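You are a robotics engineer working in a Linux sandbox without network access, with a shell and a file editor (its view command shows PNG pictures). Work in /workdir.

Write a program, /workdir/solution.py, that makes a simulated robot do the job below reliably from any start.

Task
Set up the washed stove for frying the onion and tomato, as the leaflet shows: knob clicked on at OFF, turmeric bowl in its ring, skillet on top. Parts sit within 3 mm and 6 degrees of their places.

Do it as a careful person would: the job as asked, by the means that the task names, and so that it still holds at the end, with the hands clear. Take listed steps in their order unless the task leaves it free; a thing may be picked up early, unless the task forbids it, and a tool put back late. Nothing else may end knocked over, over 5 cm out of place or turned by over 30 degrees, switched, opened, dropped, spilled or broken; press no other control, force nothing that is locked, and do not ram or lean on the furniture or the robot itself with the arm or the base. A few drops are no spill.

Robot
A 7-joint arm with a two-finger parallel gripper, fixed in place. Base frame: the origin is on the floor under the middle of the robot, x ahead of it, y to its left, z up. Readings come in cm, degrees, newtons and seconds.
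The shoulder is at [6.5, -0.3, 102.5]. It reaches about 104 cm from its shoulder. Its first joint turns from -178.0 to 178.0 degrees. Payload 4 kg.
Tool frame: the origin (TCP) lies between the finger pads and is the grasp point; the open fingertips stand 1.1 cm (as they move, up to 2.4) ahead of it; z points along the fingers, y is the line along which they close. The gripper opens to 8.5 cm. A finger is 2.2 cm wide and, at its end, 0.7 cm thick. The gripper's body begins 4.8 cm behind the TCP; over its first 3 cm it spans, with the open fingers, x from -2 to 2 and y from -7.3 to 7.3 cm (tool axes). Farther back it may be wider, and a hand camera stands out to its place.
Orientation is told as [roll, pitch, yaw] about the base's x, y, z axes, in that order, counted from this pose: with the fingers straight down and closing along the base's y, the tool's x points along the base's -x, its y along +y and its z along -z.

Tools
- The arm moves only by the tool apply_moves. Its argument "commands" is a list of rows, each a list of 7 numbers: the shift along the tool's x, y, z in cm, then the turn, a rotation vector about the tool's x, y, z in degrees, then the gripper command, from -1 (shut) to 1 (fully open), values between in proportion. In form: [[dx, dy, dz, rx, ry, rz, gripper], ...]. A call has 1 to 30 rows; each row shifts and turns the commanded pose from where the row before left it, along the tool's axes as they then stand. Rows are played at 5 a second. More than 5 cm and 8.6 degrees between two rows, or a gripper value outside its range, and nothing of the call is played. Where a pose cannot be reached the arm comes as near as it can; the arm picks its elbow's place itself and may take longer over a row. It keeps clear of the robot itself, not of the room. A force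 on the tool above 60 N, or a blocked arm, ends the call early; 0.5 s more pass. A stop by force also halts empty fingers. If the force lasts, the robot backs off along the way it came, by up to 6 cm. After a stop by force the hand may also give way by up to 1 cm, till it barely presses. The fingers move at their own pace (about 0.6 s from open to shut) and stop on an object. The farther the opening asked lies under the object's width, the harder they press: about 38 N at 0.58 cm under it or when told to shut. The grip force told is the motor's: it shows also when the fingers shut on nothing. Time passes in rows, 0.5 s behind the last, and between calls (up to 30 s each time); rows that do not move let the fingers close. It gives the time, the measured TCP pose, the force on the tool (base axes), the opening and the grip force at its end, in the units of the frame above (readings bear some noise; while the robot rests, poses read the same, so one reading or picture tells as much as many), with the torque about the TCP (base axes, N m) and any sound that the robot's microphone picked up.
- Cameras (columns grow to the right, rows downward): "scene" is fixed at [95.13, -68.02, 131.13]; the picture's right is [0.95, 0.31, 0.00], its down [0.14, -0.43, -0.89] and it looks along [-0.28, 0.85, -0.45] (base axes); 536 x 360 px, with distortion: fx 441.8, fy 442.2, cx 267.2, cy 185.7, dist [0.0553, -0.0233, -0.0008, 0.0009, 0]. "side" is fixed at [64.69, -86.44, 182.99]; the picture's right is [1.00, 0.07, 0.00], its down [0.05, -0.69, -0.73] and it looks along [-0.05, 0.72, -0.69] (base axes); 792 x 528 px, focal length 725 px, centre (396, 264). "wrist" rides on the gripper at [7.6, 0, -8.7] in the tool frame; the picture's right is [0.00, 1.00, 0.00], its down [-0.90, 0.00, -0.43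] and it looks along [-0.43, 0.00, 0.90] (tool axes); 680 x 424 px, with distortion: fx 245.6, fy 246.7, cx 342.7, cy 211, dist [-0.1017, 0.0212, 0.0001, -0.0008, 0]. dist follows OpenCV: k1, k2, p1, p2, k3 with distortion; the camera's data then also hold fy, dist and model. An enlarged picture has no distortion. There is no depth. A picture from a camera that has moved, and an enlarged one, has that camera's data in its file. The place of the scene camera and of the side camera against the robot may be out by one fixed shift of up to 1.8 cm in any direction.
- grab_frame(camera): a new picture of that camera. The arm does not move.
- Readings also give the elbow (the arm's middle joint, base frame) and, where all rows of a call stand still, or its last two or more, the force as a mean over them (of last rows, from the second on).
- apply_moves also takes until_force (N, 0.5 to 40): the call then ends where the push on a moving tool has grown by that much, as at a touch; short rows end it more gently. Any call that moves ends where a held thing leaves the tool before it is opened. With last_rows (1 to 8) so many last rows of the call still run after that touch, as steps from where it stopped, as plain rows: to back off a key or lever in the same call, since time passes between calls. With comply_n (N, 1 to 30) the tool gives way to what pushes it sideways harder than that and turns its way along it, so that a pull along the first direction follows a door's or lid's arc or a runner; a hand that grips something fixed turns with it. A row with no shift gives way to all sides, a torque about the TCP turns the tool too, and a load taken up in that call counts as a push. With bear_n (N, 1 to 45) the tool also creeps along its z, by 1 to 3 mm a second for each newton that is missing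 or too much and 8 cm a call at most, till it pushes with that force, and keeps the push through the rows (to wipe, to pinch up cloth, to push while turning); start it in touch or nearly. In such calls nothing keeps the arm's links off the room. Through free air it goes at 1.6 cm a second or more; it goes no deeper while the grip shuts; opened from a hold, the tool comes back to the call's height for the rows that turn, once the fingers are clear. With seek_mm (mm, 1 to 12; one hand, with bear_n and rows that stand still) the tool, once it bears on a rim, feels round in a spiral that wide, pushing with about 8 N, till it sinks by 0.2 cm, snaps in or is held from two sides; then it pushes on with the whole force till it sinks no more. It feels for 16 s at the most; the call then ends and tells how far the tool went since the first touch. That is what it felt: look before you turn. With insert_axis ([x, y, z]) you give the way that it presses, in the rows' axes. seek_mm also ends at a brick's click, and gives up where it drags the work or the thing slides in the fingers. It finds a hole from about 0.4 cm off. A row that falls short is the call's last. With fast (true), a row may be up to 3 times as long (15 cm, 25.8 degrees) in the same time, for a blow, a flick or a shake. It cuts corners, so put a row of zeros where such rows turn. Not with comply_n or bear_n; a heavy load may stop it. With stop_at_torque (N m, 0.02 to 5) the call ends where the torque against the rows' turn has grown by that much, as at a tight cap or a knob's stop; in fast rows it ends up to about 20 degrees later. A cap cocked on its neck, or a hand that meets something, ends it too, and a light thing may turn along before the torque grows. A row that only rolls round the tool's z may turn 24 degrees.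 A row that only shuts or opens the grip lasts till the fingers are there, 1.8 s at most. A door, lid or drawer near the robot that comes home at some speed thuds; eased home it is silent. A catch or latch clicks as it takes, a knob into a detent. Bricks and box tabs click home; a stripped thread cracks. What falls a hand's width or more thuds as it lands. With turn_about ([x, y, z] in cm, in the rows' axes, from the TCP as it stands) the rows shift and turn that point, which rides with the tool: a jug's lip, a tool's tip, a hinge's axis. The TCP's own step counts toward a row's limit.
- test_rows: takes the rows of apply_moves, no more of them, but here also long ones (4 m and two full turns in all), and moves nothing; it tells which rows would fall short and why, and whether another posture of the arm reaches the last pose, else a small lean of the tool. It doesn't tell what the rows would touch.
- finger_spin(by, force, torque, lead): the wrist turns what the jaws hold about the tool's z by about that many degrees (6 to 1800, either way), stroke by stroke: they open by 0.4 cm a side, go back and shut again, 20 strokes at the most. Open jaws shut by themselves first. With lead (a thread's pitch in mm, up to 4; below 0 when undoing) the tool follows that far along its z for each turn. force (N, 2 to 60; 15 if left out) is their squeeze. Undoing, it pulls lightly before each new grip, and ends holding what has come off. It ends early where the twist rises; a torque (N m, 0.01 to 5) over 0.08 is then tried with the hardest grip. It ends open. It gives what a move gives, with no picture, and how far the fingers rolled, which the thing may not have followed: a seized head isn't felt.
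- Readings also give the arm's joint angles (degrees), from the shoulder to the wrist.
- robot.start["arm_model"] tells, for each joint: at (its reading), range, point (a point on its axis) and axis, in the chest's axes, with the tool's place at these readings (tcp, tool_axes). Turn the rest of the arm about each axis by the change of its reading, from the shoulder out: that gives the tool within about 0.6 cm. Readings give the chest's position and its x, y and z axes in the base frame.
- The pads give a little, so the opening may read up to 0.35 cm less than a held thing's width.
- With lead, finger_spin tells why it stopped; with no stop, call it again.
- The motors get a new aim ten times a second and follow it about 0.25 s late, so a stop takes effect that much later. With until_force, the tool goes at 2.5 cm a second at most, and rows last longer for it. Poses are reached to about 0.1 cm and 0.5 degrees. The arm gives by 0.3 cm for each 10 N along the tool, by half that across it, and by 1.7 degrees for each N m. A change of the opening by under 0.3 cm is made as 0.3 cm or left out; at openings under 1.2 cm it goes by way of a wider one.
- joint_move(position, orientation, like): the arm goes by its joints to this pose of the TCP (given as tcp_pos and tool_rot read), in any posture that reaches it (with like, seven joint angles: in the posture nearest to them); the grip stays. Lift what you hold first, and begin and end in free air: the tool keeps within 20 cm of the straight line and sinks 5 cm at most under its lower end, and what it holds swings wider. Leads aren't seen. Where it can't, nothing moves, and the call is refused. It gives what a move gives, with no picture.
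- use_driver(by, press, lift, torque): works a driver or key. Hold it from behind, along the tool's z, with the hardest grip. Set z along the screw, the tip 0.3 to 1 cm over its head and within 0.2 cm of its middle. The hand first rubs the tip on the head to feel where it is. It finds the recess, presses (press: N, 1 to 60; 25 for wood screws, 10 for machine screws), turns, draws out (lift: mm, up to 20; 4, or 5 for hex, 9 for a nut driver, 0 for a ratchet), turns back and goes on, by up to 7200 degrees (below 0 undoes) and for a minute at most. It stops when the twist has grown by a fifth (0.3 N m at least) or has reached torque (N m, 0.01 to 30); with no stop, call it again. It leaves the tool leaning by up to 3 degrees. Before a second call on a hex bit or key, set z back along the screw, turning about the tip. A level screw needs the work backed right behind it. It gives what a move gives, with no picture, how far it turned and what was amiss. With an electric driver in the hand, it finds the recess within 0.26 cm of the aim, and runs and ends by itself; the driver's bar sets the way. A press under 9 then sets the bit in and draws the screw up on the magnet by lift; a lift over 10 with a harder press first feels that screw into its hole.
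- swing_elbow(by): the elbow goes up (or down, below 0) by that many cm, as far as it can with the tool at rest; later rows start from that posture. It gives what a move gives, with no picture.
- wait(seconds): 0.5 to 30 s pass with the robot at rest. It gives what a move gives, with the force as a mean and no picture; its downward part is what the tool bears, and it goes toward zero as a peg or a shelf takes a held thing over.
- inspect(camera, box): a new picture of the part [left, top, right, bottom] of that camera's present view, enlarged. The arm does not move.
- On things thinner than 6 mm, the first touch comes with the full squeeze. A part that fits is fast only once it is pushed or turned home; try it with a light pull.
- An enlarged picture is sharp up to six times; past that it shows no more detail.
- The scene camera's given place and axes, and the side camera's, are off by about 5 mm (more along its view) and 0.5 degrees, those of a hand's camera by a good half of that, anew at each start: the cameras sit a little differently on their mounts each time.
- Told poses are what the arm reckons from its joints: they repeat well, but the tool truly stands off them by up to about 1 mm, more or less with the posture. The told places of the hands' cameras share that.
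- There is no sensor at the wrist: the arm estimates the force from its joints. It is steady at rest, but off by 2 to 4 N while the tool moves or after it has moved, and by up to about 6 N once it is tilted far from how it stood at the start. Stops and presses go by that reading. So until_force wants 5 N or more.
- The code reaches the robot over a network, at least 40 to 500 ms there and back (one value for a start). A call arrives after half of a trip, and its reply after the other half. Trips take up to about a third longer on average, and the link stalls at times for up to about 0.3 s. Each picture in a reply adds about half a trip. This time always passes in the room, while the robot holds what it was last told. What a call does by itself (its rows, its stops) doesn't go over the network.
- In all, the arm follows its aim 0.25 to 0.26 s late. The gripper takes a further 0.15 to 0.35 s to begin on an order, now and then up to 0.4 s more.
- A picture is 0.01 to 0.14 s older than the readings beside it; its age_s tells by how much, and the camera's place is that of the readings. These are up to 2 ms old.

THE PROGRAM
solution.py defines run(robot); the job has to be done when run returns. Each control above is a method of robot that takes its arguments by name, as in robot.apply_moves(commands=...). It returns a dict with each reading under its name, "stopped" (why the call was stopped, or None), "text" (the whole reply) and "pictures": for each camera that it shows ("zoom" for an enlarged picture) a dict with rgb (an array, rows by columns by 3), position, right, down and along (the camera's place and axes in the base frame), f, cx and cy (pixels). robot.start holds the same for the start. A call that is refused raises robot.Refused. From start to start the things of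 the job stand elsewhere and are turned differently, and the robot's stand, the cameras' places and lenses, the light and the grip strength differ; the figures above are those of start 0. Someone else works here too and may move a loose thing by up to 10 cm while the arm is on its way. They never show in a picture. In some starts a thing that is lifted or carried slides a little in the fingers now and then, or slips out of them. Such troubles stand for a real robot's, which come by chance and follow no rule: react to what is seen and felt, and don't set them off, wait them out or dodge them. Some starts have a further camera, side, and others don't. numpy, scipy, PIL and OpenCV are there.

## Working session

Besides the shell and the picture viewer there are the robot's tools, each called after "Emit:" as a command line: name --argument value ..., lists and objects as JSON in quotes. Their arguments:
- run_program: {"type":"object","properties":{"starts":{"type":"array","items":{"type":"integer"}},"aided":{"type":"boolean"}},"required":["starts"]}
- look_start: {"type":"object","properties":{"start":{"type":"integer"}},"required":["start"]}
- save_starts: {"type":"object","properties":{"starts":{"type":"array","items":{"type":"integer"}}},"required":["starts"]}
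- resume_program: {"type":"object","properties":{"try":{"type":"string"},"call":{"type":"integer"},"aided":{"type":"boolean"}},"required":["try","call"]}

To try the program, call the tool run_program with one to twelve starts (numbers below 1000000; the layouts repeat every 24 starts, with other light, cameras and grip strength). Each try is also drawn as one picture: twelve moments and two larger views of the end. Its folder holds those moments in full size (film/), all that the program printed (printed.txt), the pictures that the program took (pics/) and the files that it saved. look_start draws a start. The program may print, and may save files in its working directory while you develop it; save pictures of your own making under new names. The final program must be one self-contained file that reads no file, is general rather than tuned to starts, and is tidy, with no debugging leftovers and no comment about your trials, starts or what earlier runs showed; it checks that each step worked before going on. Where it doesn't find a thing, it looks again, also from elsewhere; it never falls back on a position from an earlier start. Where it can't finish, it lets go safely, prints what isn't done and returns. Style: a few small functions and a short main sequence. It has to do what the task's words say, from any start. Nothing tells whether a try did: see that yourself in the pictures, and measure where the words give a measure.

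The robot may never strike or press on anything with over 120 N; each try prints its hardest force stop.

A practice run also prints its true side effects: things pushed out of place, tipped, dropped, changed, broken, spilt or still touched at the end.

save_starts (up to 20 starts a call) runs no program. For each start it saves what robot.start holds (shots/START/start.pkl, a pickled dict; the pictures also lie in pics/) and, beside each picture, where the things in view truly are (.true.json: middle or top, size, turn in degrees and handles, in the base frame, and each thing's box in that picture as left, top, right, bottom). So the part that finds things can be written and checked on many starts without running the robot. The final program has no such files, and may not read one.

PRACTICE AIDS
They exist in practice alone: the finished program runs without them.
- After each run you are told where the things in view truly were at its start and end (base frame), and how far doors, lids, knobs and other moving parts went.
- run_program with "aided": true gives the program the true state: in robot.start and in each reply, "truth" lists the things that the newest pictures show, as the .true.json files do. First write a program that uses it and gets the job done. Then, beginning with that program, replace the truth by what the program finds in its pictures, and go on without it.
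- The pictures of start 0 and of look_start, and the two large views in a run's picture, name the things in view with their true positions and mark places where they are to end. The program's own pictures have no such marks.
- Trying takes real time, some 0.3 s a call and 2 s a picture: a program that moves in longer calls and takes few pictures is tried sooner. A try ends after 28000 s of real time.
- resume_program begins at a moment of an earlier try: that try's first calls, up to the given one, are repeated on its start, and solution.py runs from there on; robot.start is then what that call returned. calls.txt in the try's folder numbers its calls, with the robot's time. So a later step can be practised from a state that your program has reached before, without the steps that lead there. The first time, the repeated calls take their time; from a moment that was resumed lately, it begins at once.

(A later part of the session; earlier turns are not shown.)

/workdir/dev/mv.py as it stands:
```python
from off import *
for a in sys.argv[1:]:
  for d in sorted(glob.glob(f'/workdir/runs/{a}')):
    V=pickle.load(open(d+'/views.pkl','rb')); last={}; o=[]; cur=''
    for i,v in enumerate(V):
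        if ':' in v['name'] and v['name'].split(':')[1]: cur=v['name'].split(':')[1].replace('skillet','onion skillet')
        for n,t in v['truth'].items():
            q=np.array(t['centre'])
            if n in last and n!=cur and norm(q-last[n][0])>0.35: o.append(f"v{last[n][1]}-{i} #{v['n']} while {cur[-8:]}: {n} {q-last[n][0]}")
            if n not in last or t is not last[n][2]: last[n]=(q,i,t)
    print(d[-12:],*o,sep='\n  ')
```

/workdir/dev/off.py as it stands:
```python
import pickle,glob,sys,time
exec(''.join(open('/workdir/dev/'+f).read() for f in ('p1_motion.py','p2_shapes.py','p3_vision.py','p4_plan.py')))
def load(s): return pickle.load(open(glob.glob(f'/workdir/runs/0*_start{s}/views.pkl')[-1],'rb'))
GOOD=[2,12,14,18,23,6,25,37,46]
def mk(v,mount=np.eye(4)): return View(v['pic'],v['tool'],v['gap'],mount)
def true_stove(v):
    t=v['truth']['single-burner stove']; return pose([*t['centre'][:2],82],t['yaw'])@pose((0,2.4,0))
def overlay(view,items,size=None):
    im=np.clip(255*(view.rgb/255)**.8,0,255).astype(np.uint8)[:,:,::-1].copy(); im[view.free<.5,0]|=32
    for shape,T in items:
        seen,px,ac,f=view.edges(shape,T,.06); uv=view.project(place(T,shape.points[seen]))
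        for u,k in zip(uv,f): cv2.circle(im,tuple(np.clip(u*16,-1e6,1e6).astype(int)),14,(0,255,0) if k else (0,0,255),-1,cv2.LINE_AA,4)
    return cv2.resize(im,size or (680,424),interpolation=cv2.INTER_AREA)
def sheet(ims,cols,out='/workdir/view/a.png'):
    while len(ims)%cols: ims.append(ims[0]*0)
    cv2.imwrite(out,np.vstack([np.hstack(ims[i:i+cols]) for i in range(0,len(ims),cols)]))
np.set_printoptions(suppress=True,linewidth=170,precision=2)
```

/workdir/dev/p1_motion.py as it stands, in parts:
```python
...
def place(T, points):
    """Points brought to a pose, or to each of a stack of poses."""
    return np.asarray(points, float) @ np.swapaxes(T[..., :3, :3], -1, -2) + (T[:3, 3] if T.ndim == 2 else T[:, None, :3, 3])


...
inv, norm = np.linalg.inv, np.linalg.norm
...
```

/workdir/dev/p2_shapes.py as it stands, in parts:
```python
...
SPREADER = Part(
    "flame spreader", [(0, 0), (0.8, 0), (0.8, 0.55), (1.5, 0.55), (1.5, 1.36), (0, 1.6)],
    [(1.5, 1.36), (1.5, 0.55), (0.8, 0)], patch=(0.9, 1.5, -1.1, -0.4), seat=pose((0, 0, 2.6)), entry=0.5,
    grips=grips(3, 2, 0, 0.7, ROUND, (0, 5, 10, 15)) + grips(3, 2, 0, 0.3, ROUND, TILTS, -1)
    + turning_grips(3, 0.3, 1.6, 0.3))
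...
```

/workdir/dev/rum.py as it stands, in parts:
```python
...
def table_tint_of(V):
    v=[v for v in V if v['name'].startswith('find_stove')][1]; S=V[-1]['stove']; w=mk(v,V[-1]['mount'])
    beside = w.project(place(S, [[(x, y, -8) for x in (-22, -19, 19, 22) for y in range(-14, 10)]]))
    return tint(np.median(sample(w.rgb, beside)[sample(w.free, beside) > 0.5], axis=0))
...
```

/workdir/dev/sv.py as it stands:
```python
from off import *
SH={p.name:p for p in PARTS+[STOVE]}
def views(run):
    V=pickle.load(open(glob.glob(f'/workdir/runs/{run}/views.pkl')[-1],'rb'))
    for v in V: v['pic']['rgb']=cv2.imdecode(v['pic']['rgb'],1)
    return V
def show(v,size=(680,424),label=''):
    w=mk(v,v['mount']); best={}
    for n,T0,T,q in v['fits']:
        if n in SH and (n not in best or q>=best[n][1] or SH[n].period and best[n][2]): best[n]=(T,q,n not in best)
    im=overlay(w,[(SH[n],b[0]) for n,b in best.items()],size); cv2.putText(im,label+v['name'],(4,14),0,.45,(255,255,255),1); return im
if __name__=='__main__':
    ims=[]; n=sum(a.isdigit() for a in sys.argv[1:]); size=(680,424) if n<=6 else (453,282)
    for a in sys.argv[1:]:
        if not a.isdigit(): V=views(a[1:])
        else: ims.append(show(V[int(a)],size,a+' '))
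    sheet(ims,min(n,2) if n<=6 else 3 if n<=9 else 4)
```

Emit:
run_program --starts '[16,17,19,21,22,26,27,28,29,30,31,38]' --aided true

```text
start 16: the program ran to its end; ended at 900 s after 384 calls; force stops 0; side effects: none; picture: runs/024_start16/film.png
truly, at the start (base frame, cm): single-burner stove middle [61.6, 31.6, 78.6], turned -45.0 degrees; drip ring middle [88.8, -10.2, 74.7], turned 138.0 degrees; burner head middle [45.1, 41.8, 75.8], turned -124.0 degrees; flame ring middle [27.2, 41.1, 74.7], turned 134.0 degrees; flame spreader middle [35.4, 48.7, 74.8], turned 157.0 degrees; pronged stand middle [50.5, 63.2, 76.7], turned -124.0 degrees; turmeric bowl middle [71.5, 11.3, 75.3], turned 58.0 degrees; onion skillet middle [95.3, 16.5, 76.8], turned -39.0 degrees; gas knob middle [28.6, 53.6, 75.3], turned -105.0 degrees
truly, at the end (base frame, cm): single-burner stove middle [61.6, 31.6, 78.6], turned -45.0 degrees; drip ring middle [63.2, 33.3, 82.7], turned 142.0 degrees; burner head middle [63.3, 33.3, 82.4], turned -22.0 degrees; flame ring middle [63.3, 33.4, 84.4], turned 105.0 degrees; flame spreader middle [63.3, 33.4, 85.4], turned 126.0 degrees; pronged stand middle [63.3, 33.4, 84.7], turned -135.0 degrees; turmeric bowl middle [47.5, 29.3, 83.3], turned 90.0 degrees; onion skillet middle [68.4, 28.2, 90.3], turned -46.0 degrees; gas knob middle [59.0, 17.4, 83.5], turned -46.0 degrees
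The stove is set up.

start 17: the program ran to its end; ended at 516 s after 284 calls; force stops 0; side effects: none; picture: runs/024_start17/film.png
truly, at the start (base frame, cm): single-burner stove middle [59.5, 24.1, 78.6], turned -44.0 degrees; drip ring middle [79.1, -12.0, 74.7], turned 136.0 degrees; burner head middle [27.4, 32.8, 75.8], turned 62.0 degrees; flame ring middle [36.0, 37.0, 74.7], turned -148.0 degrees; flame spreader middle [28.2, 49.6, 74.8], turned -72.0 degrees; pronged stand middle [47.6, 48.7, 76.7], turned -124.0 degrees; turmeric bowl middle [67.3, 3.4, 75.3], turned 176.0 degrees; onion skillet middle [91.9, 2.2, 76.8], turned -45.0 degrees; gas knob middle [34.3, 60.8, 75.3], turned -24.0 degrees
truly, at the end (base frame, cm): single-burner stove middle [59.5, 24.1, 78.6], turned -44.0 degrees; drip ring middle [61.2, 25.8, 82.7], turned -164.0 degrees; burner head middle [61.2, 25.8, 82.4], turned 31.0 degrees; flame ring middle [61.3, 25.8, 84.4], turned -162.0 degrees; flame spreader middle [61.3, 25.8, 85.4], turned -103.0 degrees; pronged stand middle [61.2, 25.7, 84.7], turned 133.0 degrees; turmeric bowl middle [45.6, 21.6, 83.3], turned -136.0 degrees; onion skillet middle [66.5, 20.7, 90.3], turned -44.0 degrees; gas knob middle [57.2, 9.9, 83.5], turned -45.0 degrees
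The stove is set up.

start 19: the program ran to its end; ended at 603 s after 295 calls; force stops 0; side effects: none; picture: runs/024_start19/film.png
truly, at the start (base frame, cm): single-burner stove middle [62.8, 22.5, 78.6], turned -42.0 degrees; drip ring middle [86.5, -13.4, 74.7], turned -131.0 degrees; burner head middle [42.8, 30.1, 75.8], turned -69.0 degrees; flame ring middle [33.9, 35.5, 74.7], turned 161.0 degrees; flame spreader middle [32.3, 63.1, 74.8], turned -137.0 degrees; pronged stand middle [52.1, 49.6, 76.7], turned -59.0 degrees; turmeric bowl middle [74.8, -2.9, 75.3], turned 120.0 degrees; onion skillet middle [95.9, 6.9, 76.8], turned -44.0 degrees; gas knob middle [28.8, 50.8, 75.3], turned -106.0 degrees
truly, at the end (base frame, cm): single-burner stove middle [62.8, 22.5, 78.6], turned -42.0 degrees; drip ring middle [64.4, 24.2, 82.7], turned -159.0 degrees; burner head middle [64.3, 24.3, 82.4], turned -52.0 degrees; flame ring middle [64.4, 24.2, 84.4], turned 128.0 degrees; flame spreader middle [64.4, 24.2, 85.4], turned 166.0 degrees; pronged stand middle [64.4, 24.3, 84.7], turned -133.0 degrees; turmeric bowl middle [48.9, 19.5, 83.3], turned 157.0 degrees; onion skillet middle [69.6, 19.4, 90.3], turned -43.0 degrees; gas knob middle [60.8, 8.2, 83.5], turned -44.0 degrees
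The stove is set up.

start 21: the program ran to its end; ended at 646 s after 368 calls; force stops 0; side effects: none; picture: runs/024_start21/film.png
truly, at the start (base frame, cm): single-burner stove middle [58.3, 31.6, 78.6], turned -45.0 degrees; drip ring middle [73.3, -6.0, 74.7], turned -157.0 degrees; burner head middle [34.2, 33.7, 75.8], turned -42.0 degrees; flame ring middle [25.5, 39.9, 74.7], turned -176.0 degrees; flame spreader middle [22.7, 53.8, 74.8], turned -21.0 degrees; pronged stand middle [43.5, 55.8, 76.7], turned 106.0 degrees; turmeric bowl middle [60.8, 5.7, 75.3], turned -63.0 degrees; onion skillet middle [90.8, 10.7, 76.8], turned -40.0 degrees; gas knob middle [20.1, 62.0, 75.3], turned 87.0 degrees
truly, at the end (base frame, cm): single-burner stove middle [58.3, 31.6, 78.6], turned -45.0 degrees; drip ring middle [60.1, 33.3, 82.7], turned -128.0 degrees; burner head middle [60.1, 33.3, 82.4], turned -9.0 degrees; flame ring middle [60.1, 33.3, 84.4], turned 154.0 degrees; flame spreader middle [60.1, 33.3, 85.4], turned -68.0 degrees; pronged stand middle [60.1, 33.3, 84.7], turned 44.0 degrees; turmeric bowl middle [44.5, 29.4, 83.3], turned 4.0 degrees; onion skillet middle [65.2, 28.1, 90.3], turned -46.0 degrees; gas knob middle [55.6, 17.4, 83.5], turned -46.0 degrees
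The stove is set up.

start 22: the program ran to its end; ended at 519 s after 291 calls; force stops 0; side effects: none; picture: runs/024_start22/film.png
truly, at the start (base frame, cm): single-burner stove middle [57.1, 44.8, 78.6], turned -43.0 degrees; drip ring middle [76.3, 0.0, 74.7], turned 53.0 degrees; burner head middle [26.8, 44.0, 75.8], turned -105.0 degrees; flame ring middle [18.9, 54.1, 74.7], turned -169.0 degrees; flame spreader middle [24.3, 61.5, 74.8], turned 101.0 degrees; pronged stand middle [42.4, 68.1, 76.7], turned -50.0 degrees; turmeric bowl middle [66.4, 16.1, 75.3], turned -162.0 degrees; onion skillet middle [86.1, 24.1, 76.8], turned -33.0 degrees; gas knob middle [17.2, 69.5, 75.3], turned 144.0 degrees
truly, at the end (base frame, cm): single-burner stove middle [57.1, 44.8, 78.6], turned -43.0 degrees; drip ring middle [58.7, 46.5, 82.7], turned 97.0 degrees; burner head middle [58.7, 46.5, 82.4], turned -118.0 degrees; flame ring middle [58.7, 46.6, 84.4], turned 164.0 degrees; flame spreader middle [58.7, 46.6, 85.4], turned 77.0 degrees; pronged stand middle [58.6, 46.5, 84.7], turned -133.0 degrees; turmeric bowl middle [43.1, 41.8, 83.3], turned -134.0 degrees; onion skillet middle [64.1, 41.7, 90.3], turned -43.0 degrees; gas knob middle [55.1, 30.5, 83.5], turned -43.0 degrees
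The stove is set up.

start 26: the program ran to its end; ended at 506 s after 263 calls; force stops 0; side effects: none; picture: runs/024_start26/film.png
truly, at the start (base frame, cm): single-burner stove middle [54.7, 45.4, 78.6], turned -44.0 degrees; drip ring middle [72.3, 8.6, 74.7], turned -43.0 degrees; burner head middle [27.7, 39.9, 75.8], turned -179.0 degrees; flame ring middle [21.6, 53.9, 74.7], turned 132.0 degrees; flame spreader middle [13.9, 60.8, 74.8], turned 25.0 degrees; pronged stand middle [37.2, 66.8, 76.7], turned -147.0 degrees; turmeric bowl middle [63.3, 19.3, 75.3], turned 16.0 degrees; onion skillet middle [86.0, 22.9, 76.8], turned -47.0 degrees; gas knob middle [16.9, 70.8, 75.3], turned 0.0 degrees
truly, at the end (base frame, cm): single-burner stove middle [54.7, 45.4, 78.6], turned -44.0 degrees; drip ring middle [56.3, 47.1, 82.7], turned -12.0 degrees; burner head middle [56.3, 47.1, 82.4], turned 158.0 degrees; flame ring middle [56.3, 47.1, 84.4], turned 101.0 degrees; flame spreader middle [56.3, 47.1, 85.4], turned -22.0 degrees; pronged stand middle [56.2, 47.2, 84.7], turned 136.0 degrees; turmeric bowl middle [40.7, 42.7, 83.3], turned 49.0 degrees; onion skillet middle [61.4, 42.0, 90.3], turned -44.0 degrees; gas knob middle [52.2, 31.1, 83.5], turned -44.0 degrees
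The stove is set up.

start 27: the program ran to its end; ended at 457 s after 258 calls; force stops 0; side effects: none; picture: runs/024_start27/film.png
truly, at the start (base frame, cm): single-burner stove middle [62.6, 41.7, 78.6], turned -44.0 degrees; drip ring middle [78.5, 3.4, 74.7], turned 137.0 degrees; burner head middle [40.6, 51.8, 75.8], turned -108.0 degrees; flame ring middle [30.3, 47.7, 74.7], turned 14.0 degrees; flame spreader middle [36.6, 38.9, 74.8], turned 111.0 degrees; pronged stand middle [46.2, 74.3, 76.7], turned 93.0 degrees; turmeric bowl middle [68.5, 13.4, 75.3], turned 62.0 degrees; onion skillet middle [90.2, 20.3, 76.8], turned -49.0 degrees; gas knob middle [28.6, 67.6, 75.3], turned -28.0 degrees
truly, at the end (base frame, cm): single-burner stove middle [62.6, 41.7, 78.6], turned -44.0 degrees; drip ring middle [64.2, 43.3, 82.7], turned 162.0 degrees; burner head middle [64.3, 43.3, 82.4], turned -138.0 degrees; flame ring middle [64.4, 43.3, 84.4], turned -15.0 degrees; flame spreader middle [64.4, 43.2, 85.4], turned 95.0 degrees; pronged stand middle [64.3, 43.3, 84.7], turned 45.0 degrees; turmeric bowl middle [48.7, 39.0, 83.3], turned 93.0 degrees; onion skillet middle [69.0, 38.0, 90.3], turned -47.0 degrees; gas knob middle [60.2, 27.4, 83.5], turned -44.0 degrees
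The stove is set up.

start 28: the program ran to its end; ended at 494 s after 277 calls; force stops 0; side effects: none; picture: runs/024_start28/film.png
truly, at the start (base frame, cm): single-burner stove middle [64.8, 28.7, 78.6], turned -46.0 degrees; drip ring middle [79.6, -11.3, 74.7], turned 98.0 degrees; burner head middle [39.1, 30.7, 75.8], turned -93.0 degrees; flame ring middle [28.2, 37.6, 74.7], turned 3.0 degrees; flame spreader middle [38.1, 41.4, 74.8], turned 105.0 degrees; pronged stand middle [47.0, 51.1, 76.7], turned -40.0 degrees; turmeric bowl middle [64.5, 1.4, 75.3], turned 111.0 degrees; onion skillet middle [95.0, 9.6, 76.8], turned -43.0 degrees; gas knob middle [32.9, 64.1, 75.3], turned -117.0 degrees
truly, at the end (base frame, cm): single-burner stove middle [64.8, 28.7, 78.6], turned -46.0 degrees; drip ring middle [66.6, 30.4, 82.7], turned 145.0 degrees; burner head middle [66.6, 30.4, 82.4], turned -79.0 degrees; flame ring middle [66.5, 30.5, 84.4], turned -26.0 degrees; flame spreader middle [66.5, 30.5, 85.4], turned 74.0 degrees; pronged stand middle [66.6, 30.5, 84.7], turned -136.0 degrees; turmeric bowl middle [50.7, 26.6, 83.3], turned 167.0 degrees; onion skillet middle [71.7, 25.3, 90.3], turned -45.0 degrees; gas knob middle [61.9, 14.5, 83.5], turned -46.0 degrees
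The stove is set up.

start 29: the program ran to its end; ended at 569 s after 285 calls; force stops 0; side effects: none; picture: runs/024_start29/film.png
truly, at the start (base frame, cm): single-burner stove middle [54.9, 33.7, 78.6], turned -45.0 degrees; drip ring middle [72.0, -0.3, 74.7], turned -39.0 degrees; burner head middle [31.5, 36.9, 75.8], turned -177.0 degrees; flame ring middle [24.3, 46.0, 74.7], turned -28.0 degrees; flame spreader middle [16.8, 50.6, 74.8], turned 14.0 degrees; pronged stand middle [43.6, 59.9, 76.7], turned -104.0 degrees; turmeric bowl middle [59.9, 10.6, 75.3], turned 83.0 degrees; onion skillet middle [89.2, 13.5, 76.8], turned -52.0 degrees; gas knob middle [21.7, 57.4, 75.3], turned 158.0 degrees
truly, at the end (base frame, cm): single-burner stove middle [54.9, 33.7, 78.6], turned -45.0 degrees; drip ring middle [56.6, 35.5, 82.7], turned -8.0 degrees; burner head middle [56.6, 35.4, 82.4], turned 108.0 degrees; flame ring middle [56.7, 35.5, 84.4], turned -73.0 degrees; flame spreader middle [56.7, 35.5, 85.4], turned -33.0 degrees; pronged stand middle [56.6, 35.4, 84.7], turned -135.0 degrees; turmeric bowl middle [40.9, 31.4, 83.3], turned 145.0 degrees; onion skillet middle [61.7, 30.3, 90.3], turned -45.0 degrees; gas knob middle [52.2, 19.5, 83.5], turned -45.0 degrees
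The stove is set up.

start 30: the program ran to its end; ended at 483 s after 291 calls; force stops 0; side effects: none; picture: runs/024_start30/film.png
truly, at the start (base frame, cm): single-burner stove middle [58.4, 37.2, 78.6], turned -45.0 degrees; drip ring middle [78.0, 0.5, 74.7], turned 110.0 degrees; burner head middle [11.6, 54.3, 75.8], turned 7.0 degrees; flame ring middle [25.8, 49.9, 74.7], turned 169.0 degrees; flame spreader middle [24.0, 64.4, 74.8], turned -134.0 degrees; pronged stand middle [45.2, 60.3, 76.7], turned 122.0 degrees; turmeric bowl middle [70.4, 16.0, 75.3], turned -163.0 degrees; onion skillet middle [90.1, 21.2, 76.8], turned -40.0 degrees; gas knob middle [37.1, 79.8, 75.3], turned -4.0 degrees
truly, at the end (base frame, cm): single-burner stove middle [58.4, 37.2, 78.6], turned -45.0 degrees; drip ring middle [60.2, 38.8, 82.7], turned 142.0 degrees; burner head middle [60.1, 38.9, 82.4], turned -57.0 degrees; flame ring middle [60.2, 38.8, 84.4], turned 123.0 degrees; flame spreader middle [60.2, 38.8, 85.4], turned 179.0 degrees; pronged stand middle [60.1, 38.9, 84.7], turned 45.0 degrees; turmeric bowl middle [44.5, 34.9, 83.3], turned -136.0 degrees; onion skillet middle [65.2, 33.8, 90.3], turned -45.0 degrees; gas knob middle [55.8, 23.0, 83.5], turned -46.0 degrees
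The stove is set up.

start 31: the program ran to its end; ended at 818 s after 372 calls; force stops 0; side effects: none; picture: runs/024_start31/film.png
truly, at the start (base frame, cm): single-burner stove middle [63.5, 27.5, 78.6], turned -43.0 degrees; drip ring middle [77.6, -7.7, 74.7], turned -41.0 degrees; burner head middle [37.0, 28.7, 75.8], turned -156.0 degrees; flame ring middle [34.8, 40.5, 74.7], turned 42.0 degrees; flame spreader middle [19.4, 51.5, 74.8], turned -177.0 degrees; pronged stand middle [49.5, 51.1, 76.7], turned 128.0 degrees; turmeric bowl middle [63.6, 1.1, 75.3], turned -57.0 degrees; onion skillet middle [95.7, 7.0, 76.8], turned -40.0 degrees; gas knob middle [34.6, 64.6, 75.3], turned -97.0 degrees
truly, at the end (base frame, cm): single-burner stove middle [63.5, 27.5, 78.6], turned -43.0 degrees; drip ring middle [65.3, 29.2, 82.7], turned -26.0 degrees; burner head middle [65.2, 29.2, 82.4], turned -170.0 degrees; flame ring middle [65.3, 29.2, 84.4], turned 15.0 degrees; flame spreader middle [65.3, 29.2, 85.4], turned 138.0 degrees; pronged stand middle [65.3, 29.2, 84.7], turned 47.0 degrees; turmeric bowl middle [49.8, 24.9, 83.3], turned 0.0 degrees; onion skillet middle [70.5, 24.4, 90.3], turned -43.0 degrees; gas knob middle [61.3, 13.2, 83.5], turned -43.0 degrees
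The stove is set up.

start 38: the program ran to its end; ended at 1175 s after 451 calls; force stops 0; side effects: none; picture: runs/024_start38/film.png
truly, at the start (base frame, cm): single-burner stove middle [52.2, 25.8, 78.6], turned -36.0 degrees; drip ring middle [72.0, -11.3, 74.7], turned 79.0 degrees; burner head middle [7.2, 53.7, 75.8], turned -35.0 degrees; flame ring middle [24.0, 43.4, 74.7], turned 40.0 degrees; flame spreader middle [23.7, 66.5, 74.8], turned -178.0 degrees; pronged stand middle [38.1, 57.2, 76.7], turned -130.0 degrees; turmeric bowl middle [57.5, -0.1, 75.3], turned -134.0 degrees; onion skillet middle [88.0, 9.9, 76.8], turned -42.0 degrees; gas knob middle [16.0, 47.4, 75.3], turned -175.0 degrees
truly, at the end (base frame, cm): 
Not in place: flame spreader, pronged stand, gas knob, turmeric bowl, skillet
```

```bash
cd /workdir/dev; cp ../solution.py sol_024.py; python3 sm.py 024; python3 lg.py 024_start38; python3 lg.py 024_start16;python3 lg.py 024_start31; python3 mv.py '024*' | grep -v '^[a-z/]*024'
```

```text
024_start16: True err [-0.02 0.11 0.03] yaw 0.2  |dring 9/10 |head CARRYFAIL#73 |head~ CARRYFAIL#98 |head~ |head CARRYFAIL#160 |head feel 6/10 |fring 11/14 |spre 6/10 |stan 6/10 |knob 12/2 |bowl 18/14 |skil 14/14 || calls 384 time 899.4
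024_start17: True err [0.18 -0.05 -0.02] yaw -0.5  |dring 5/4 |head feel 4/4 |fring 10/13 |spre 16/13 |stan 10/13 |knob 6/9 |bowl CARRYFAIL#213 |bowl 10/16 |skil 14/15 || calls 284 time 515.8
024_start19: True err [0.09 -0.03 0.03] yaw -1.0  |dring PICKFAIL |dring 11/9 |head 4/11 |fring 16/9 |spre 16/9 |stan 4/2 |knob 6/14 |bowl 6/14 |skil CARRYFAIL#254 |skil 9/12 || calls 295 time 602.6
024_start21: True err [0.23 0.01 0.09] yaw -0.9  |dring 5/10 |head feel 4/0 |fring 4/10 |spre 10/10 |stan 8/10 |knob 17/9 |bowl 17/29 |skil NOT 26/29 |skil NOT 30/29 |skil NOT 30/27 |skil NOT 25/29 |skil 17/17 || calls 368 time 645.5
024_start22: True err [-0.21 0.05 -0.11] yaw 0.3  |dring 11/7 |head 6/7 |fring 6/7 |spre 9/6 |stan 14/15 |knob~ |knob 10/12 |bowl 20/14 |skil 2/11 || calls 291 time 519.1
024_start26: True err [-0.16 -0.05 -0.01] yaw -0.3  |dring 9/8 |head 6/8 |fring 8/15 |spre 12/8 |stan 19/19 |knob 8/13 |bowl 16/7 |skil 20/20 || calls 263 time 506.2
024_start27:  JTrue err [0.2 -0.22 -0.05] yaw -0.9  |dring 11/15 |head 3/4 |fring 10/18 |spre 15/26 |stan 6/13 |knob 7/5 |bowl 2/8 |skil 24/25 || calls 258 time 456.8
024_start28: True err [-0.09 0.19 -0.04] yaw 0.3  |dring 5/9 |head 4/9 |fring 10/4 |spre 13/13 |stan 18/15 |knob 13/5 |bowl 12/8 |skil 11/8 || calls 277 time 493.9
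024_start29: True err [-0.01 0.19 0.12] yaw -0.1  |dring 8/10 |head feel 2/10 |fring 9/10 |spre 13/15 |stan 7/0 |knob~ |knob feel 11/9 |bowl 7/10 |skil 6/4 || calls 285 time 568.6
024_start30: True err [0.16 -0.14 -0.02] yaw -0.7  |dring 9/14 |head 6/0 |fring 14/14 |spre 18/14 |stan 6/0 |knob~ |knob 9/2 |bowl 12/14 |skil 4/4 || calls 291 time 483.0
024_start31: True err [0.36 -0.04 0.13] yaw -1.3  |dring NOT 12/17 |dring 9/17 |head feel 4/8 |fring 1/8 |spre 15/17 |stan CARRYFAIL#184 |stan NOT 25/36 J |stan 8/17 |knob 8/8 |bowl 16/36 |skil 19/11 || calls 372 time 817.6
024_start38: True err [-0.2 -0.1 -0. ] yaw -0.1  |dring J 6/4 |head 6/4 |fring PICKFAIL |fring CARRYFAIL#107 |fring 11/12 |spre CARRYFAIL#160 |spreNONE |spreNONE |spreNONE |spreNONE |spreNONE |spreNONE |spreNONE |spreNONE |spreNONE |spreNONE |spreNONE || calls 451 time 1174.5
 s s s s
#33 RING S tw 15>42 t 32 shut0.40 pick(v21 0.90) h.89 h.89 put0.22 J SEATTrue s
#62 HEAD S tw 1>-7 t 0 shut5.60 pick(v29 0.96) h.92 h.92 t put0.1 SEATTrue s
#92 RING S tw 7>-7 t 0 PICKFAIL(v37 0.10) s
#98 RING S tw 1>-7 t 0 shut5.68 pick(v40 0.91) SLIP CARRYFAIL R(v45 0.97 0/0)
#107 RING S tw 0>-7 t 0 shut5.68 pick(v46 0.93) h.95 h.92 put0.07 SEATTrue s
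#152 SPRE S tw -0>-7 t 0 shut3.00 pick(v54 1.00) SLIP CARRYFAIL R(v59 0.59 90/179) R(v62 0.62 91/179)
#160 SPRE None R(v67 0.56 90/179) R(v70 0.61 77/179)
#160 SPRE None R(v75 0.70 92/179)
#160 SPRE None R(v80 0.56 91/179) R(v83 0.64 91/179)
#160 SPRE None R(v88 0.56 96/179) R(v91 0.69 92/179)
#160 SPRE None R(v96 0.60 90/179) R(v99 0.63 91/179)
#160 SPRE None R(v104 0.53 91/179) R(v107 0.62 91/179)
#160 SPRE None R(v112 0.57 91/179) R(v115 0.65 92/179)
#160 SPRE None R(v120 0.52 91/179) R(v123 0.62 92/179)
#160 SPRE None R(v128 0.60 93/179) R(v131 0.65 91/179)
#160 SPRE None R(v136 0.59 89/179) R(v139 0.58 91/179) R(v142 0.41 39/179) s R(v149 0.57 91/179) R(v152 0.37 70/179) R(v155 0.52 91/179)
#419 SPRE None
 s s s s s s
#36 RING S tw 39>-7 t 32 shut0.40 pick(v22 0.86) h.82 h.81 put0.2 SEATTrue s
#64 HEAD S tw 58>-1 t 0 shut5.56 pick(v30 0.97) SLIP CARRYFAIL R(v35 0.93 180/180)
#73 HEAD ~ tw 73>-107 t 165 shut5.60 pick(v36 0.92) SLIP CARRYFAIL R(v41 0.77 46/46)
#98 HEAD ~ tw -40>99 t 35 shut5.56 pick(v42 0.98) h.88 h.89 put0.01 R(v49 0.83 0/0)
#134 HEAD S tw -7>-1 t 0 shut5.60 pick(v50 0.96) SLIP CARRYFAIL t R(v55 0.88 1/0)
#161 HEAD S tw 5>-1 t 0 shut5.60 pick(v56 0.91) h.93 h.93 t [ #198 row 10: it sank and bears again, or is held from two sides F=[2.] feel put0.05 SEATTrue s
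#208 RING S tw -3>-1 t 0 shut5.60 pick(v64 0.89) h.93 h.94 t put0.08 SEATTrue s
#236 SPRE S tw 1>-1 t 0 shut2.96 pick(v72 0.98) h.97 h.94 put0.04 SEATTrue s
#266 STAN S tw -51>-37 t 10 shut0.40 pick(v80 0.84) h.66 h.65 t put0.03 SEATTrue s
#292 KNOB S tw -83>26 t 0 shut1.08 pick(v88 0.89) h.89 h.92 t put0.05 SEATTrue s
#332 BOWL S tw -10>-6 t 0 shut5.68 pick(v96 0.96) h.94 h.89 put0.05 SEATTrue s
#361 SKIL S tw -43>-69 t 22 shut0.44 pick(v104 0.84) h.80 h.79 put-0.03 SEATTrue
 s s s s s
#35 RING S tw 1>-16 t 32 shut0.24 pick(v22 0.87) h.81 h.80 t put0.39 SEATFalse s
#63 RING S tw -15>-16 t 32 shut0.24 pick(v31 0.83) h.80 h.80 h.78 put0.38 SEATTrue s
#94 HEAD S tw 2>4 t 0 shut5.61 pick(v40 0.97) h.95 h.96 t [ #112 row 10: it sank and bears again, or is held from two sides F=[-0] feel put-0.02 SEATTrue s
#122 RING S tw 5>4 t 0 shut5.63 pick(v48 0.94) h.95 h.96 t put0.36 SEATTrue s
#147 SPRE S tw -1>4 t 0 shut2.99 pick(v56 0.96) h1.00 h.97 put0.02 SEATTrue s
#177 STAN S tw 36>-28 t 0 shut0.40 pick(v64 0.93) SLIP CARRYFAIL R(v69 0.53 3/0) R(v72 0.25 52/0) R(v75 0.64 3/0)
#184 STAN S tw 33>-28 t 0 shut0.40 pick(v76 0.86) h.77 h.73 put0.09 SEATFalse J R(v86 0.68 0/0)
#242 STAN S tw -30>-28 t 0 shut0.40 pick(v87 0.90) h.83 h.84 t put0.01 SEATTrue s
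#276 KNOB S tw -74>32 t 0 shut1.08 pick(v95 0.88) h.91 h.92 t put0.09 SEATTrue s
#317 BOWL S tw -31>1 t 0 shut5.76 pick(v103 1.00) h.94 h.89 t put-0. SEATTrue s
#346 SKIL S tw -37>-62 t 22 shut0.44 pick(v111 0.95) h.83 h.85 h.83 put0. SEATTrue
```

View /workdir/runs/024_start38/film.png

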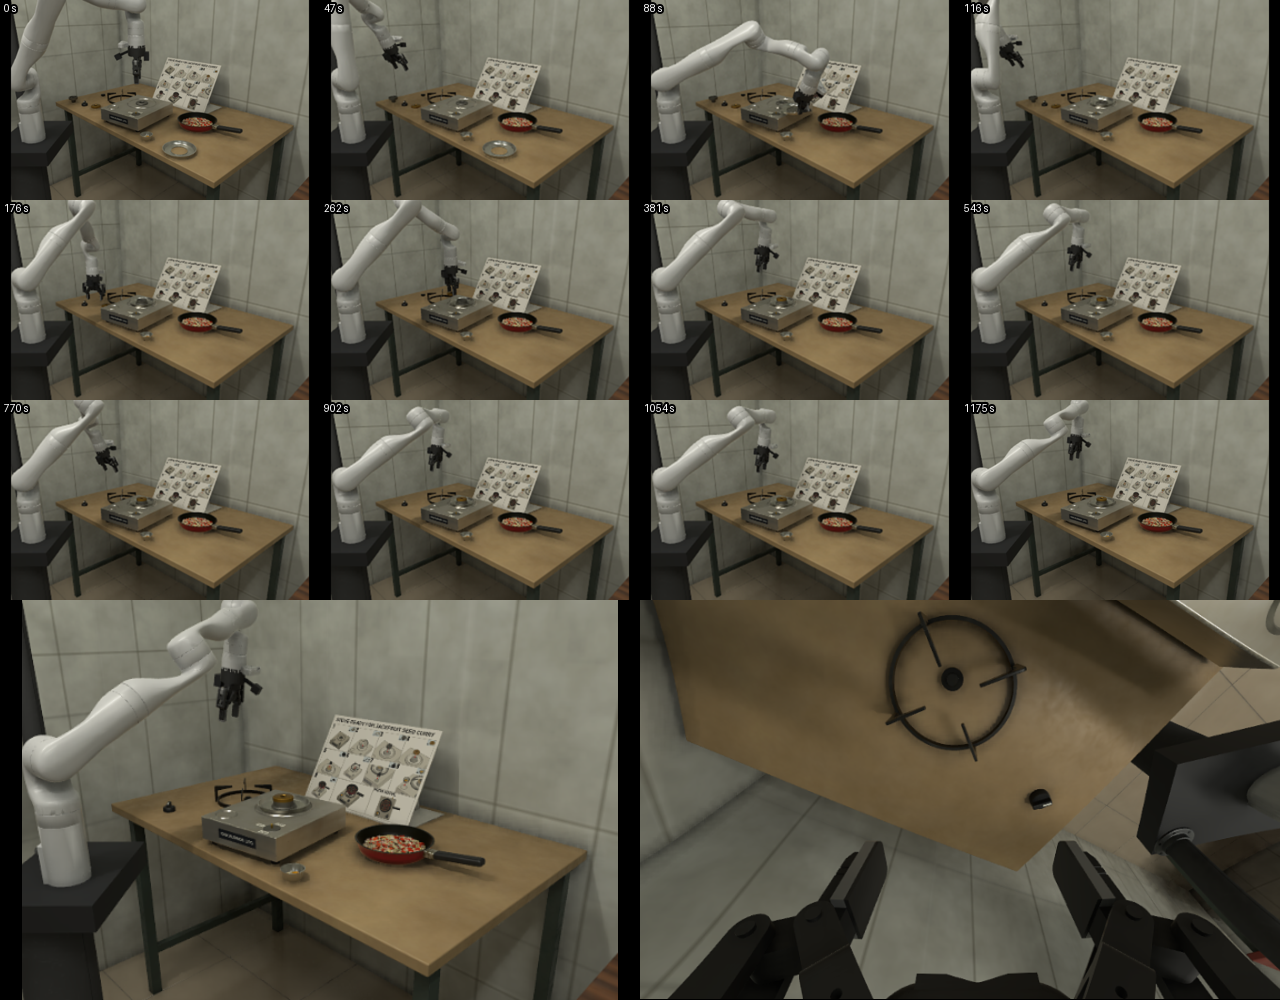

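```bash
cd /workdir/dev; cat rum.py; python3 - <<'E'
from sv import *
V=views('024_start38'); ims=[]
T=V[62]['fits'][-1][2]
for i in (55,57,58,59,60,61,62):
    w=mk(V[i],V[i]['mount']); ims.append(overlay(w,[(SPREADER,T)] if i>59 else [],(453,282)))
sheet(ims[1:],3)
E
```

```text
from sv import *
def alike(view, part, table_tint):
    t = np.minimum(tint(cv2.GaussianBlur(view.rgb, (0, 0), 1.5)) - table_tint, (0.25, 0.9))
    return (view.free * np.exp(-0.5 * (((t - part.patch[2:]) / (0.45, 0.22)) ** 2).sum(2))).astype(np.float32)
def attitudes(part):
    step = min(15, 40 / part.radius)
    return [pose(yaw=yaw, lean=(0, lean)) @ pose((0, 0, -part.height / 2)) for lean in np.linspace(0, part.topple, 1 + round(part.topple / step))
            for yaw in np.linspace(0, 360, 1 + int(360 * np.sin(np.radians(lean)) / step), endpoint=False)]
def table_tint_of(V):
    v=[v for v in V if v['name'].startswith('find_stove')][1]; S=V[-1]['stove']; w=mk(v,V[-1]['mount'])
    beside = w.project(place(S, [[(x, y, -8) for x in (-22, -19, 19, 22) for y in range(-14, 10)]]))
    return tint(np.median(sample(w.rgb, beside)[sample(w.free, beside) > 0.5], axis=0))
def cases():
    for s in (0,4,7,10,12,14):
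        V=views(f'021_start{s}'); tt=table_tint_of(V)
        for i,v in enumerate(V):
            if v['name'].startswith('wide:') and V[i-1]['name']!=v['name']:
                n=v['name'][5:]; near=[u for u in V[i+2:i+5] if u['name']=='near:'+n]
                yield s,i,SH[n],V[i:i+2],near,tt
def tilt(T): return np.degrees(np.arccos(np.clip(T[2,2],-1,1)))
```

View /workdir/view/a.png

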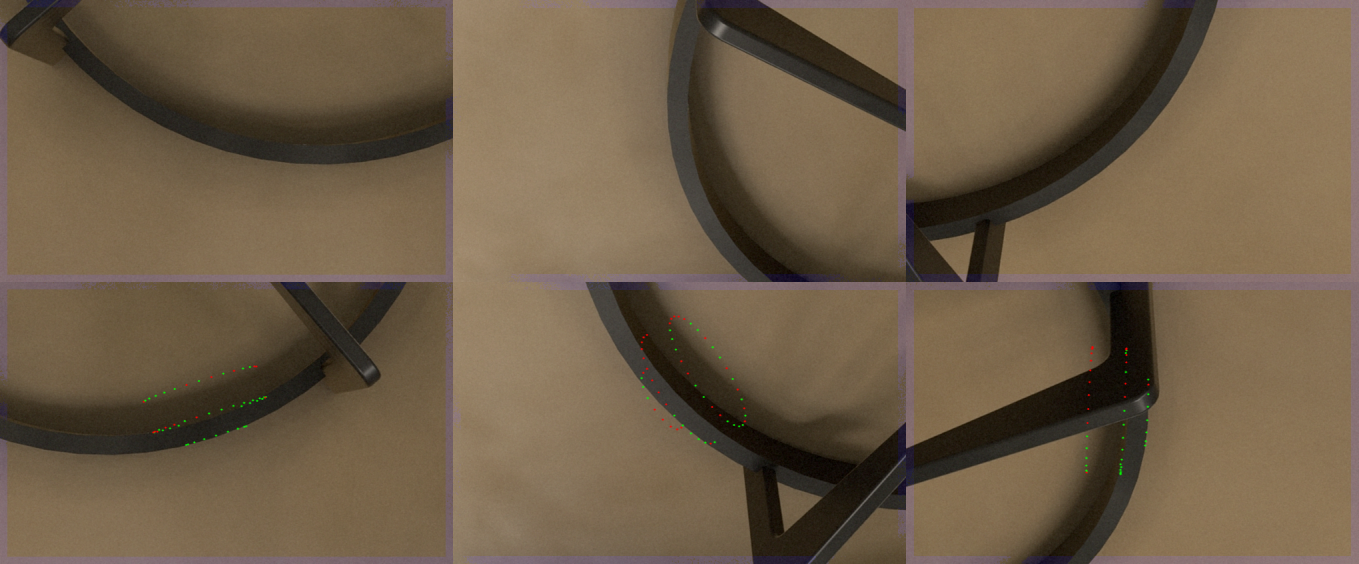

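```bash
cd /workdir/dev; cat > bench.py <<'E'
from sv import *
from rum import table_tint_of, cases as old_cases
out=[]
def pack(run,i,p,wide,nears,tt,V):
    v=(wide or nears[0])[0]; t=nears[-1][-1]['truth'].get(p.name) if nears else None
    t0=(wide or nears[0])[-1]['truth'].get(p.name)
    out.append(dict(run=run,i=i,part=p.name,wide=wide,nears=nears,tt=tt,truth=t0,stove=v['stove'],places=v.get('places',{}),seated=v.get('seated',[])))
for d in sorted(glob.glob('/workdir/runs/02[2-9]_*')+glob.glob('/workdir/runs/03*')):
    run=d.split('/')[-1]
    try: V=views(run)
    except Exception as e: continue
    tt=table_tint_of(V); ends=[i for i,v in enumerate(V) if v['fits'] and v['fits'][-1][1] is v['fits'][-1][2]]
    k=0; n=0
    while k<len(ends):
        i=ends[k]; p=SH[V[i]['fits'][-1][0]]; nears=[V[i-2:i+1]]
        while k+1<len(ends) and ends[k+1]==ends[k]+3: k+=1; nears.append(V[ends[k]-2:ends[k]+1])
        k+=1
        wide=V[i-4:i-2] if not V[i-4]['fits'] and not V[i-3]['fits'] else []
        t=V[i]['truth'].get(p.name); key=(run,p.name,tuple(np.round(t['centre'],0)),round(t['tilt']/20))
        if sum(c.get('key')==key for c in out)>=2: continue
        pack(run,i,p,wide,nears,tt,V); out[-1]['key']=key
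for s,i,p,wide,near,tt in old_cases():
    if near: pack(f'021_start{s}',i,p,wide,[near],tt,None)
for c in out:
    for v in c['wide']+[v for n in c['nears'] for v in n]: v['truth']={k:t for k,t in v['truth'].items() if k==c['part']}
pickle.dump(out,open('bench.pkl','wb')); print(len(out))
for k,c in enumerate(out): print(k,c['run'][1:3]+c['run'][9:],c['part'][-6:],c['truth']['tilt'],place(inv(c['stove']),c['truth']['centre']).round().astype(int),len(c['nears']),len(c['places']),end=' | ')
E
python3 bench.py; ls -la bench.pkl; sed -n 1,49p p8_drop.py | head -50
```

```text
# ======== data collection: topple parts and photograph them
def _run(robot):
    arm = Arm(robot); scene = Scene(arm); scene.find_stove()
    rng = np.random.default_rng(int(abs(scene.stove[0, 3] * 1000)))
    for spot in LOOKOUTS[:6]:
        if len(scene.places) < len(PARTS): scene.survey(place(scene.stove, (*spot, 0)))
    done = []
    for part in (HEAD, FLAME_RING, SPREADER, KNOB, STAND):
        for attempt in range(2):
            if not scene.find(part, attempt): break
            ground = scene.ground(without=part); T = scene.places[part]
            cost = strain(arm, ground, part, T) + [(-g.cost * .3 if part is not STAND else g.cost) + 100 * (g.width == 1.1) for g in part.grips]
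            if cost.min() > 50: break
            grip = part.grips[np.argmin(cost)]
            held = pick(arm, scene, part, grip)
            if held is None: continue
            arm.move(arm.drawn_in(shifted(arm.tool, (0, 0, 18))), speed=10)
            best = None
            want = rng.choice([75, 100, 120, 135]) if part is not STAND else 0
            for k in range(3000):
                xy = (rng.uniform(-40, -20), rng.uniform(-8, 8)) if rng.random() < .75 else (rng.uniform(-8, 8), rng.uniform(-10, 5))
                if part is STAND: xy = (rng.uniform(-21, -14), rng.uniform(-8, 5))
                a = rng.uniform(0, 6.3)
                P = pose(place(scene.stove, (*xy, 0)), rng.uniform(0, 360), (want - k / 60 * (want > 0)) * np.array([np.cos(a), np.sin(a)]))
                tool = P @ inv(held)
                up = 1 - min(ground.room(tool, hand_cloud(8))[1], ground.room(P, part.cloud)[1] - 1)
                tool = shifted(tool, (0, 0, up)); j = abs(np.ravel(arm.wrist_joints(tool[None])))
                if tool[2, 2] < -.2 and 35 < arm.stretch(shifted(tool, (0, 0, 8))) < 70 and j[0] < 70 and 20 < j[1] < 105 and j[2] < 140: best = tool; break
            if best is None: best = arm.tool
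            arm.move(arm.drawn_in(shifted(best, (0, 0, max(99 - best[2, 3], 0)))), best, speed=14)
            log('drop', part.name, want, k, 'height', ground.room(arm.tool @ held, part.cloud)[0])
            arm.jaws(grip.width + 2.5); arm.rest()
            at = (arm.tool @ held)[:3, 3]; at[2] = TABLE
            arm.move(arm.drawn_in(backed(arm.tool, 4)), speed=8)
            arm.robot.wait(seconds=2)
            ahead = angles(scene.stove)[0] + 90
            del scene.places[part]
            CTX[0] = 'wide:' + part.name
            for turn, slant in ((0, -5), (70, -30)):
                scene.aim(at + (0, 0, 3), 32, ahead + turn, slant); scene.look(at + (0, 0, 3), 15)
            c = np.array(TRUTH[part.name]['centre']); log('  at', c - at, TRUTH[part.name]['tilt'])
            if c[2] > 70:
                CTX[0] = 'near:' + part.name
                for turn, slant in ((0, 0), (70, -35), (-70, -35)):
                    scene.aim(c, 22 + part.radius, ahead + turn, slant); scene.look(c - (0, 0, 1), part.radius + 2)
                scene.places[part] = pose(c - (0, 0, 0))
            breakTraceback (most recent call last):
  File "/workdir/dev/bench.py", line 19, in <module>
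    t=V[i]['truth'].get(p.name); key=(run,p.name,tuple(np.round(t['centre'],0)),round(t['tilt']/20))
                                                                ~^^^^^^^^^^
TypeError: 'NoneType' object is not subscriptable
ls: cannot access 'bench.pkl': No such file or directory
```

```bash
cd /workdir/dev; sed -i "s/t=V\[i\].\['truth'\].get(p.name); key/XX/; s/t=V\[i\]\['truth'\].get(p.name); key=/t=V[i]['truth'].get(p.name)\n        if t is None: continue\n        key=/" bench.py; python3 bench.py; ls -la bench.pkl
```

```text
78
0 2312 r head 54 [-22 -12  -6] 1 7 | 1 2312 r head 0 [-41  -2  -6] 1 7 | 2 2312 e ring 90 [  0 -13   3] 1 8 | 3 2312 e ring 179 [-41  -2  -7] 1 8 | 4 2312 e ring 90 [-41 -11  -5] 1 8 | 5 2312 e ring 0 [  0 -14   1] 1 8 | 6 2312 reader 90 [-23 -12  -6] 2 8 | 7 2312 reader 179 [-41  -2  -6] 1 8 | 8 2312 reader 90 [-39  -5  -6] 2 8 | 9 2312 reader 0 [  0 -13   1] 1 8 | 10 2312  stand 38 [-18   1   0] 1 8 | 11 2312 s knob 86 [-32 -12  -6] 1 8 | 12 2312 s knob 133 [-40   1  -7] 1 8 | 13 2312 s knob 180 [-32 -12  -7] 1 8 | 14 2312 s knob 133 [-30  -1  -7] 1 8 | 15 2312 s knob 90 [-29  -9  -6] 3 8 | 16 2312 s knob 90 [-29  -9  -6] 3 8 | 17 2314 r head 54 [-33 -14  -6] 1 8 | 18 2314 r head 0 [  0 -14   2] 1 8 | 19 2314 e ring 90 [  0 -14   3] 1 8 | 20 2314 e ring 180 [-32 -12  -7] 1 8 | 21 2314 e ring 180 [-32 -12  -7] 1 8 | 22 234 r head 90 [  0 -13   3] 3 7 | 23 234 r head 90 [  0 -13   3] 3 7 | 24 234 r head 180 [-41 -12  -6] 1 7 | 25 234 r head 54 [-39 -12  -6] 1 7 | 26 234 r head 0 [-36 -15  -6] 1 7 | 27 234 e ring 90 [  0 -13   3] 1 7 | 28 234 e ring 180 [-41 -12  -7] 1 7 | 29 234 e ring 90 [-41 -13  -5] 1 7 | 30 234 e ring 0 [  0 -13   1] 1 7 | 31 234 reader 90 [-23 -12  -7] 2 7 | 32 234 reader 180 [-41 -12  -7] 1 7 | 33 234 reader 90 [-41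 -12  -7] 2 7 | 34 234 reader 90 [-41 -12  -7] 3 7 | 35 234 reader 0 [-23 -12  -7] 1 8 | 36 234  stand 38 [-18   2   0] 1 8 | 37 234 s knob 86 [-22 -12  -6] 1 8 | 38 234 s knob 86 [-22 -12  -6] 1 8 | 39 234 s knob 0 [-41  -2  -7] 1 8 | 40 2416 r head 180 [-20   4  -6] 1 8 | 41 2416 r head 46 [-23  13  -6] 1 8 | 42 2416 r head 0 [-41  -2  -6] 1 8 | 43 2416 r head 0 [-22  -1  -6] 1 8 | 44 2417 c bowl 0 [ 20 -11  -7] 1 8 | 45 2431  stand 0 [-26   4  -5] 3 8 | 46 2431  stand 0 [0 0 3] 1 8 | 47 2438 e ring 0 [-27   2  -7] 1 8 | 48 2438 reader 179 [-28  16  -7] 2 8 | 49 2438 reader 179 [-28  16  -7] 2 8 | 50 210 r head 164 [-24 -16  -6] 1 7 | 51 210 e ring 0 [-30 -16  -7] 1 7 | 52 210 reader 0 [-43 -19  -7] 1 7 | 53 210 s knob 0 [-45   6  -7] 1 7 | 54 210  stand 0 [-28   2  -5] 1 7 | 55 214 r head 54 [-5  0  2] 1 7 | 56 214 e ring 0 [-30 -23  -7] 1 7 | 57 214 reader 180 [-26 -17  -7] 1 7 | 58 214 s knob 22 [-24  -5  -6] 1 7 | 59 214  stand 31 [-20  -5  -1] 1 7 | 60 217 e ring 100 [-15 -11  -5] 1 6 | 61 217 reader 0 [-48 -15  -7] 1 6 | 62 217 s knob 0 [-46   5  -7] 1 6 | 63 217  stand 0 [-26   5  -5] 1 6 | 64 2110 r head 180 [-50   6  -6] 1 7 | 65 2110 e ring 180 [-24  -5  -7] 1 7 | 66 2110 reader 0 [  0 -10   1] 1 7 | 67 2110 s knob 88 [-6 -3  2] 1 7 | 68 2110  stand 31 [-18  -1   0] 1 7 | 69 2112 r head 0 [-26  -1  -6] 1 7 | 70 2112 e ring 0 [-35  -5  -7] 1 7 | 71 2112 reader 38 [ 5 -5  1] 1 7 | 72 2112 s knob 0 [10 -6  1] 1 7 | 73 2112  stand 46 [-17  -6   0] 1 7 | 74 2114 e ring 0 [-33  -5  -7] 1 6 | 75 2114 reader 0 [-28   2  -7] 1 6 | 76 2114 s knob 90 [-34   3  -6] 1 6 | 77 2114  stand 33 [-18  -2  -1] 1 6 | -rw-r--r-- 1 agent agent 383567820 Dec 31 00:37 bench.pkl
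```

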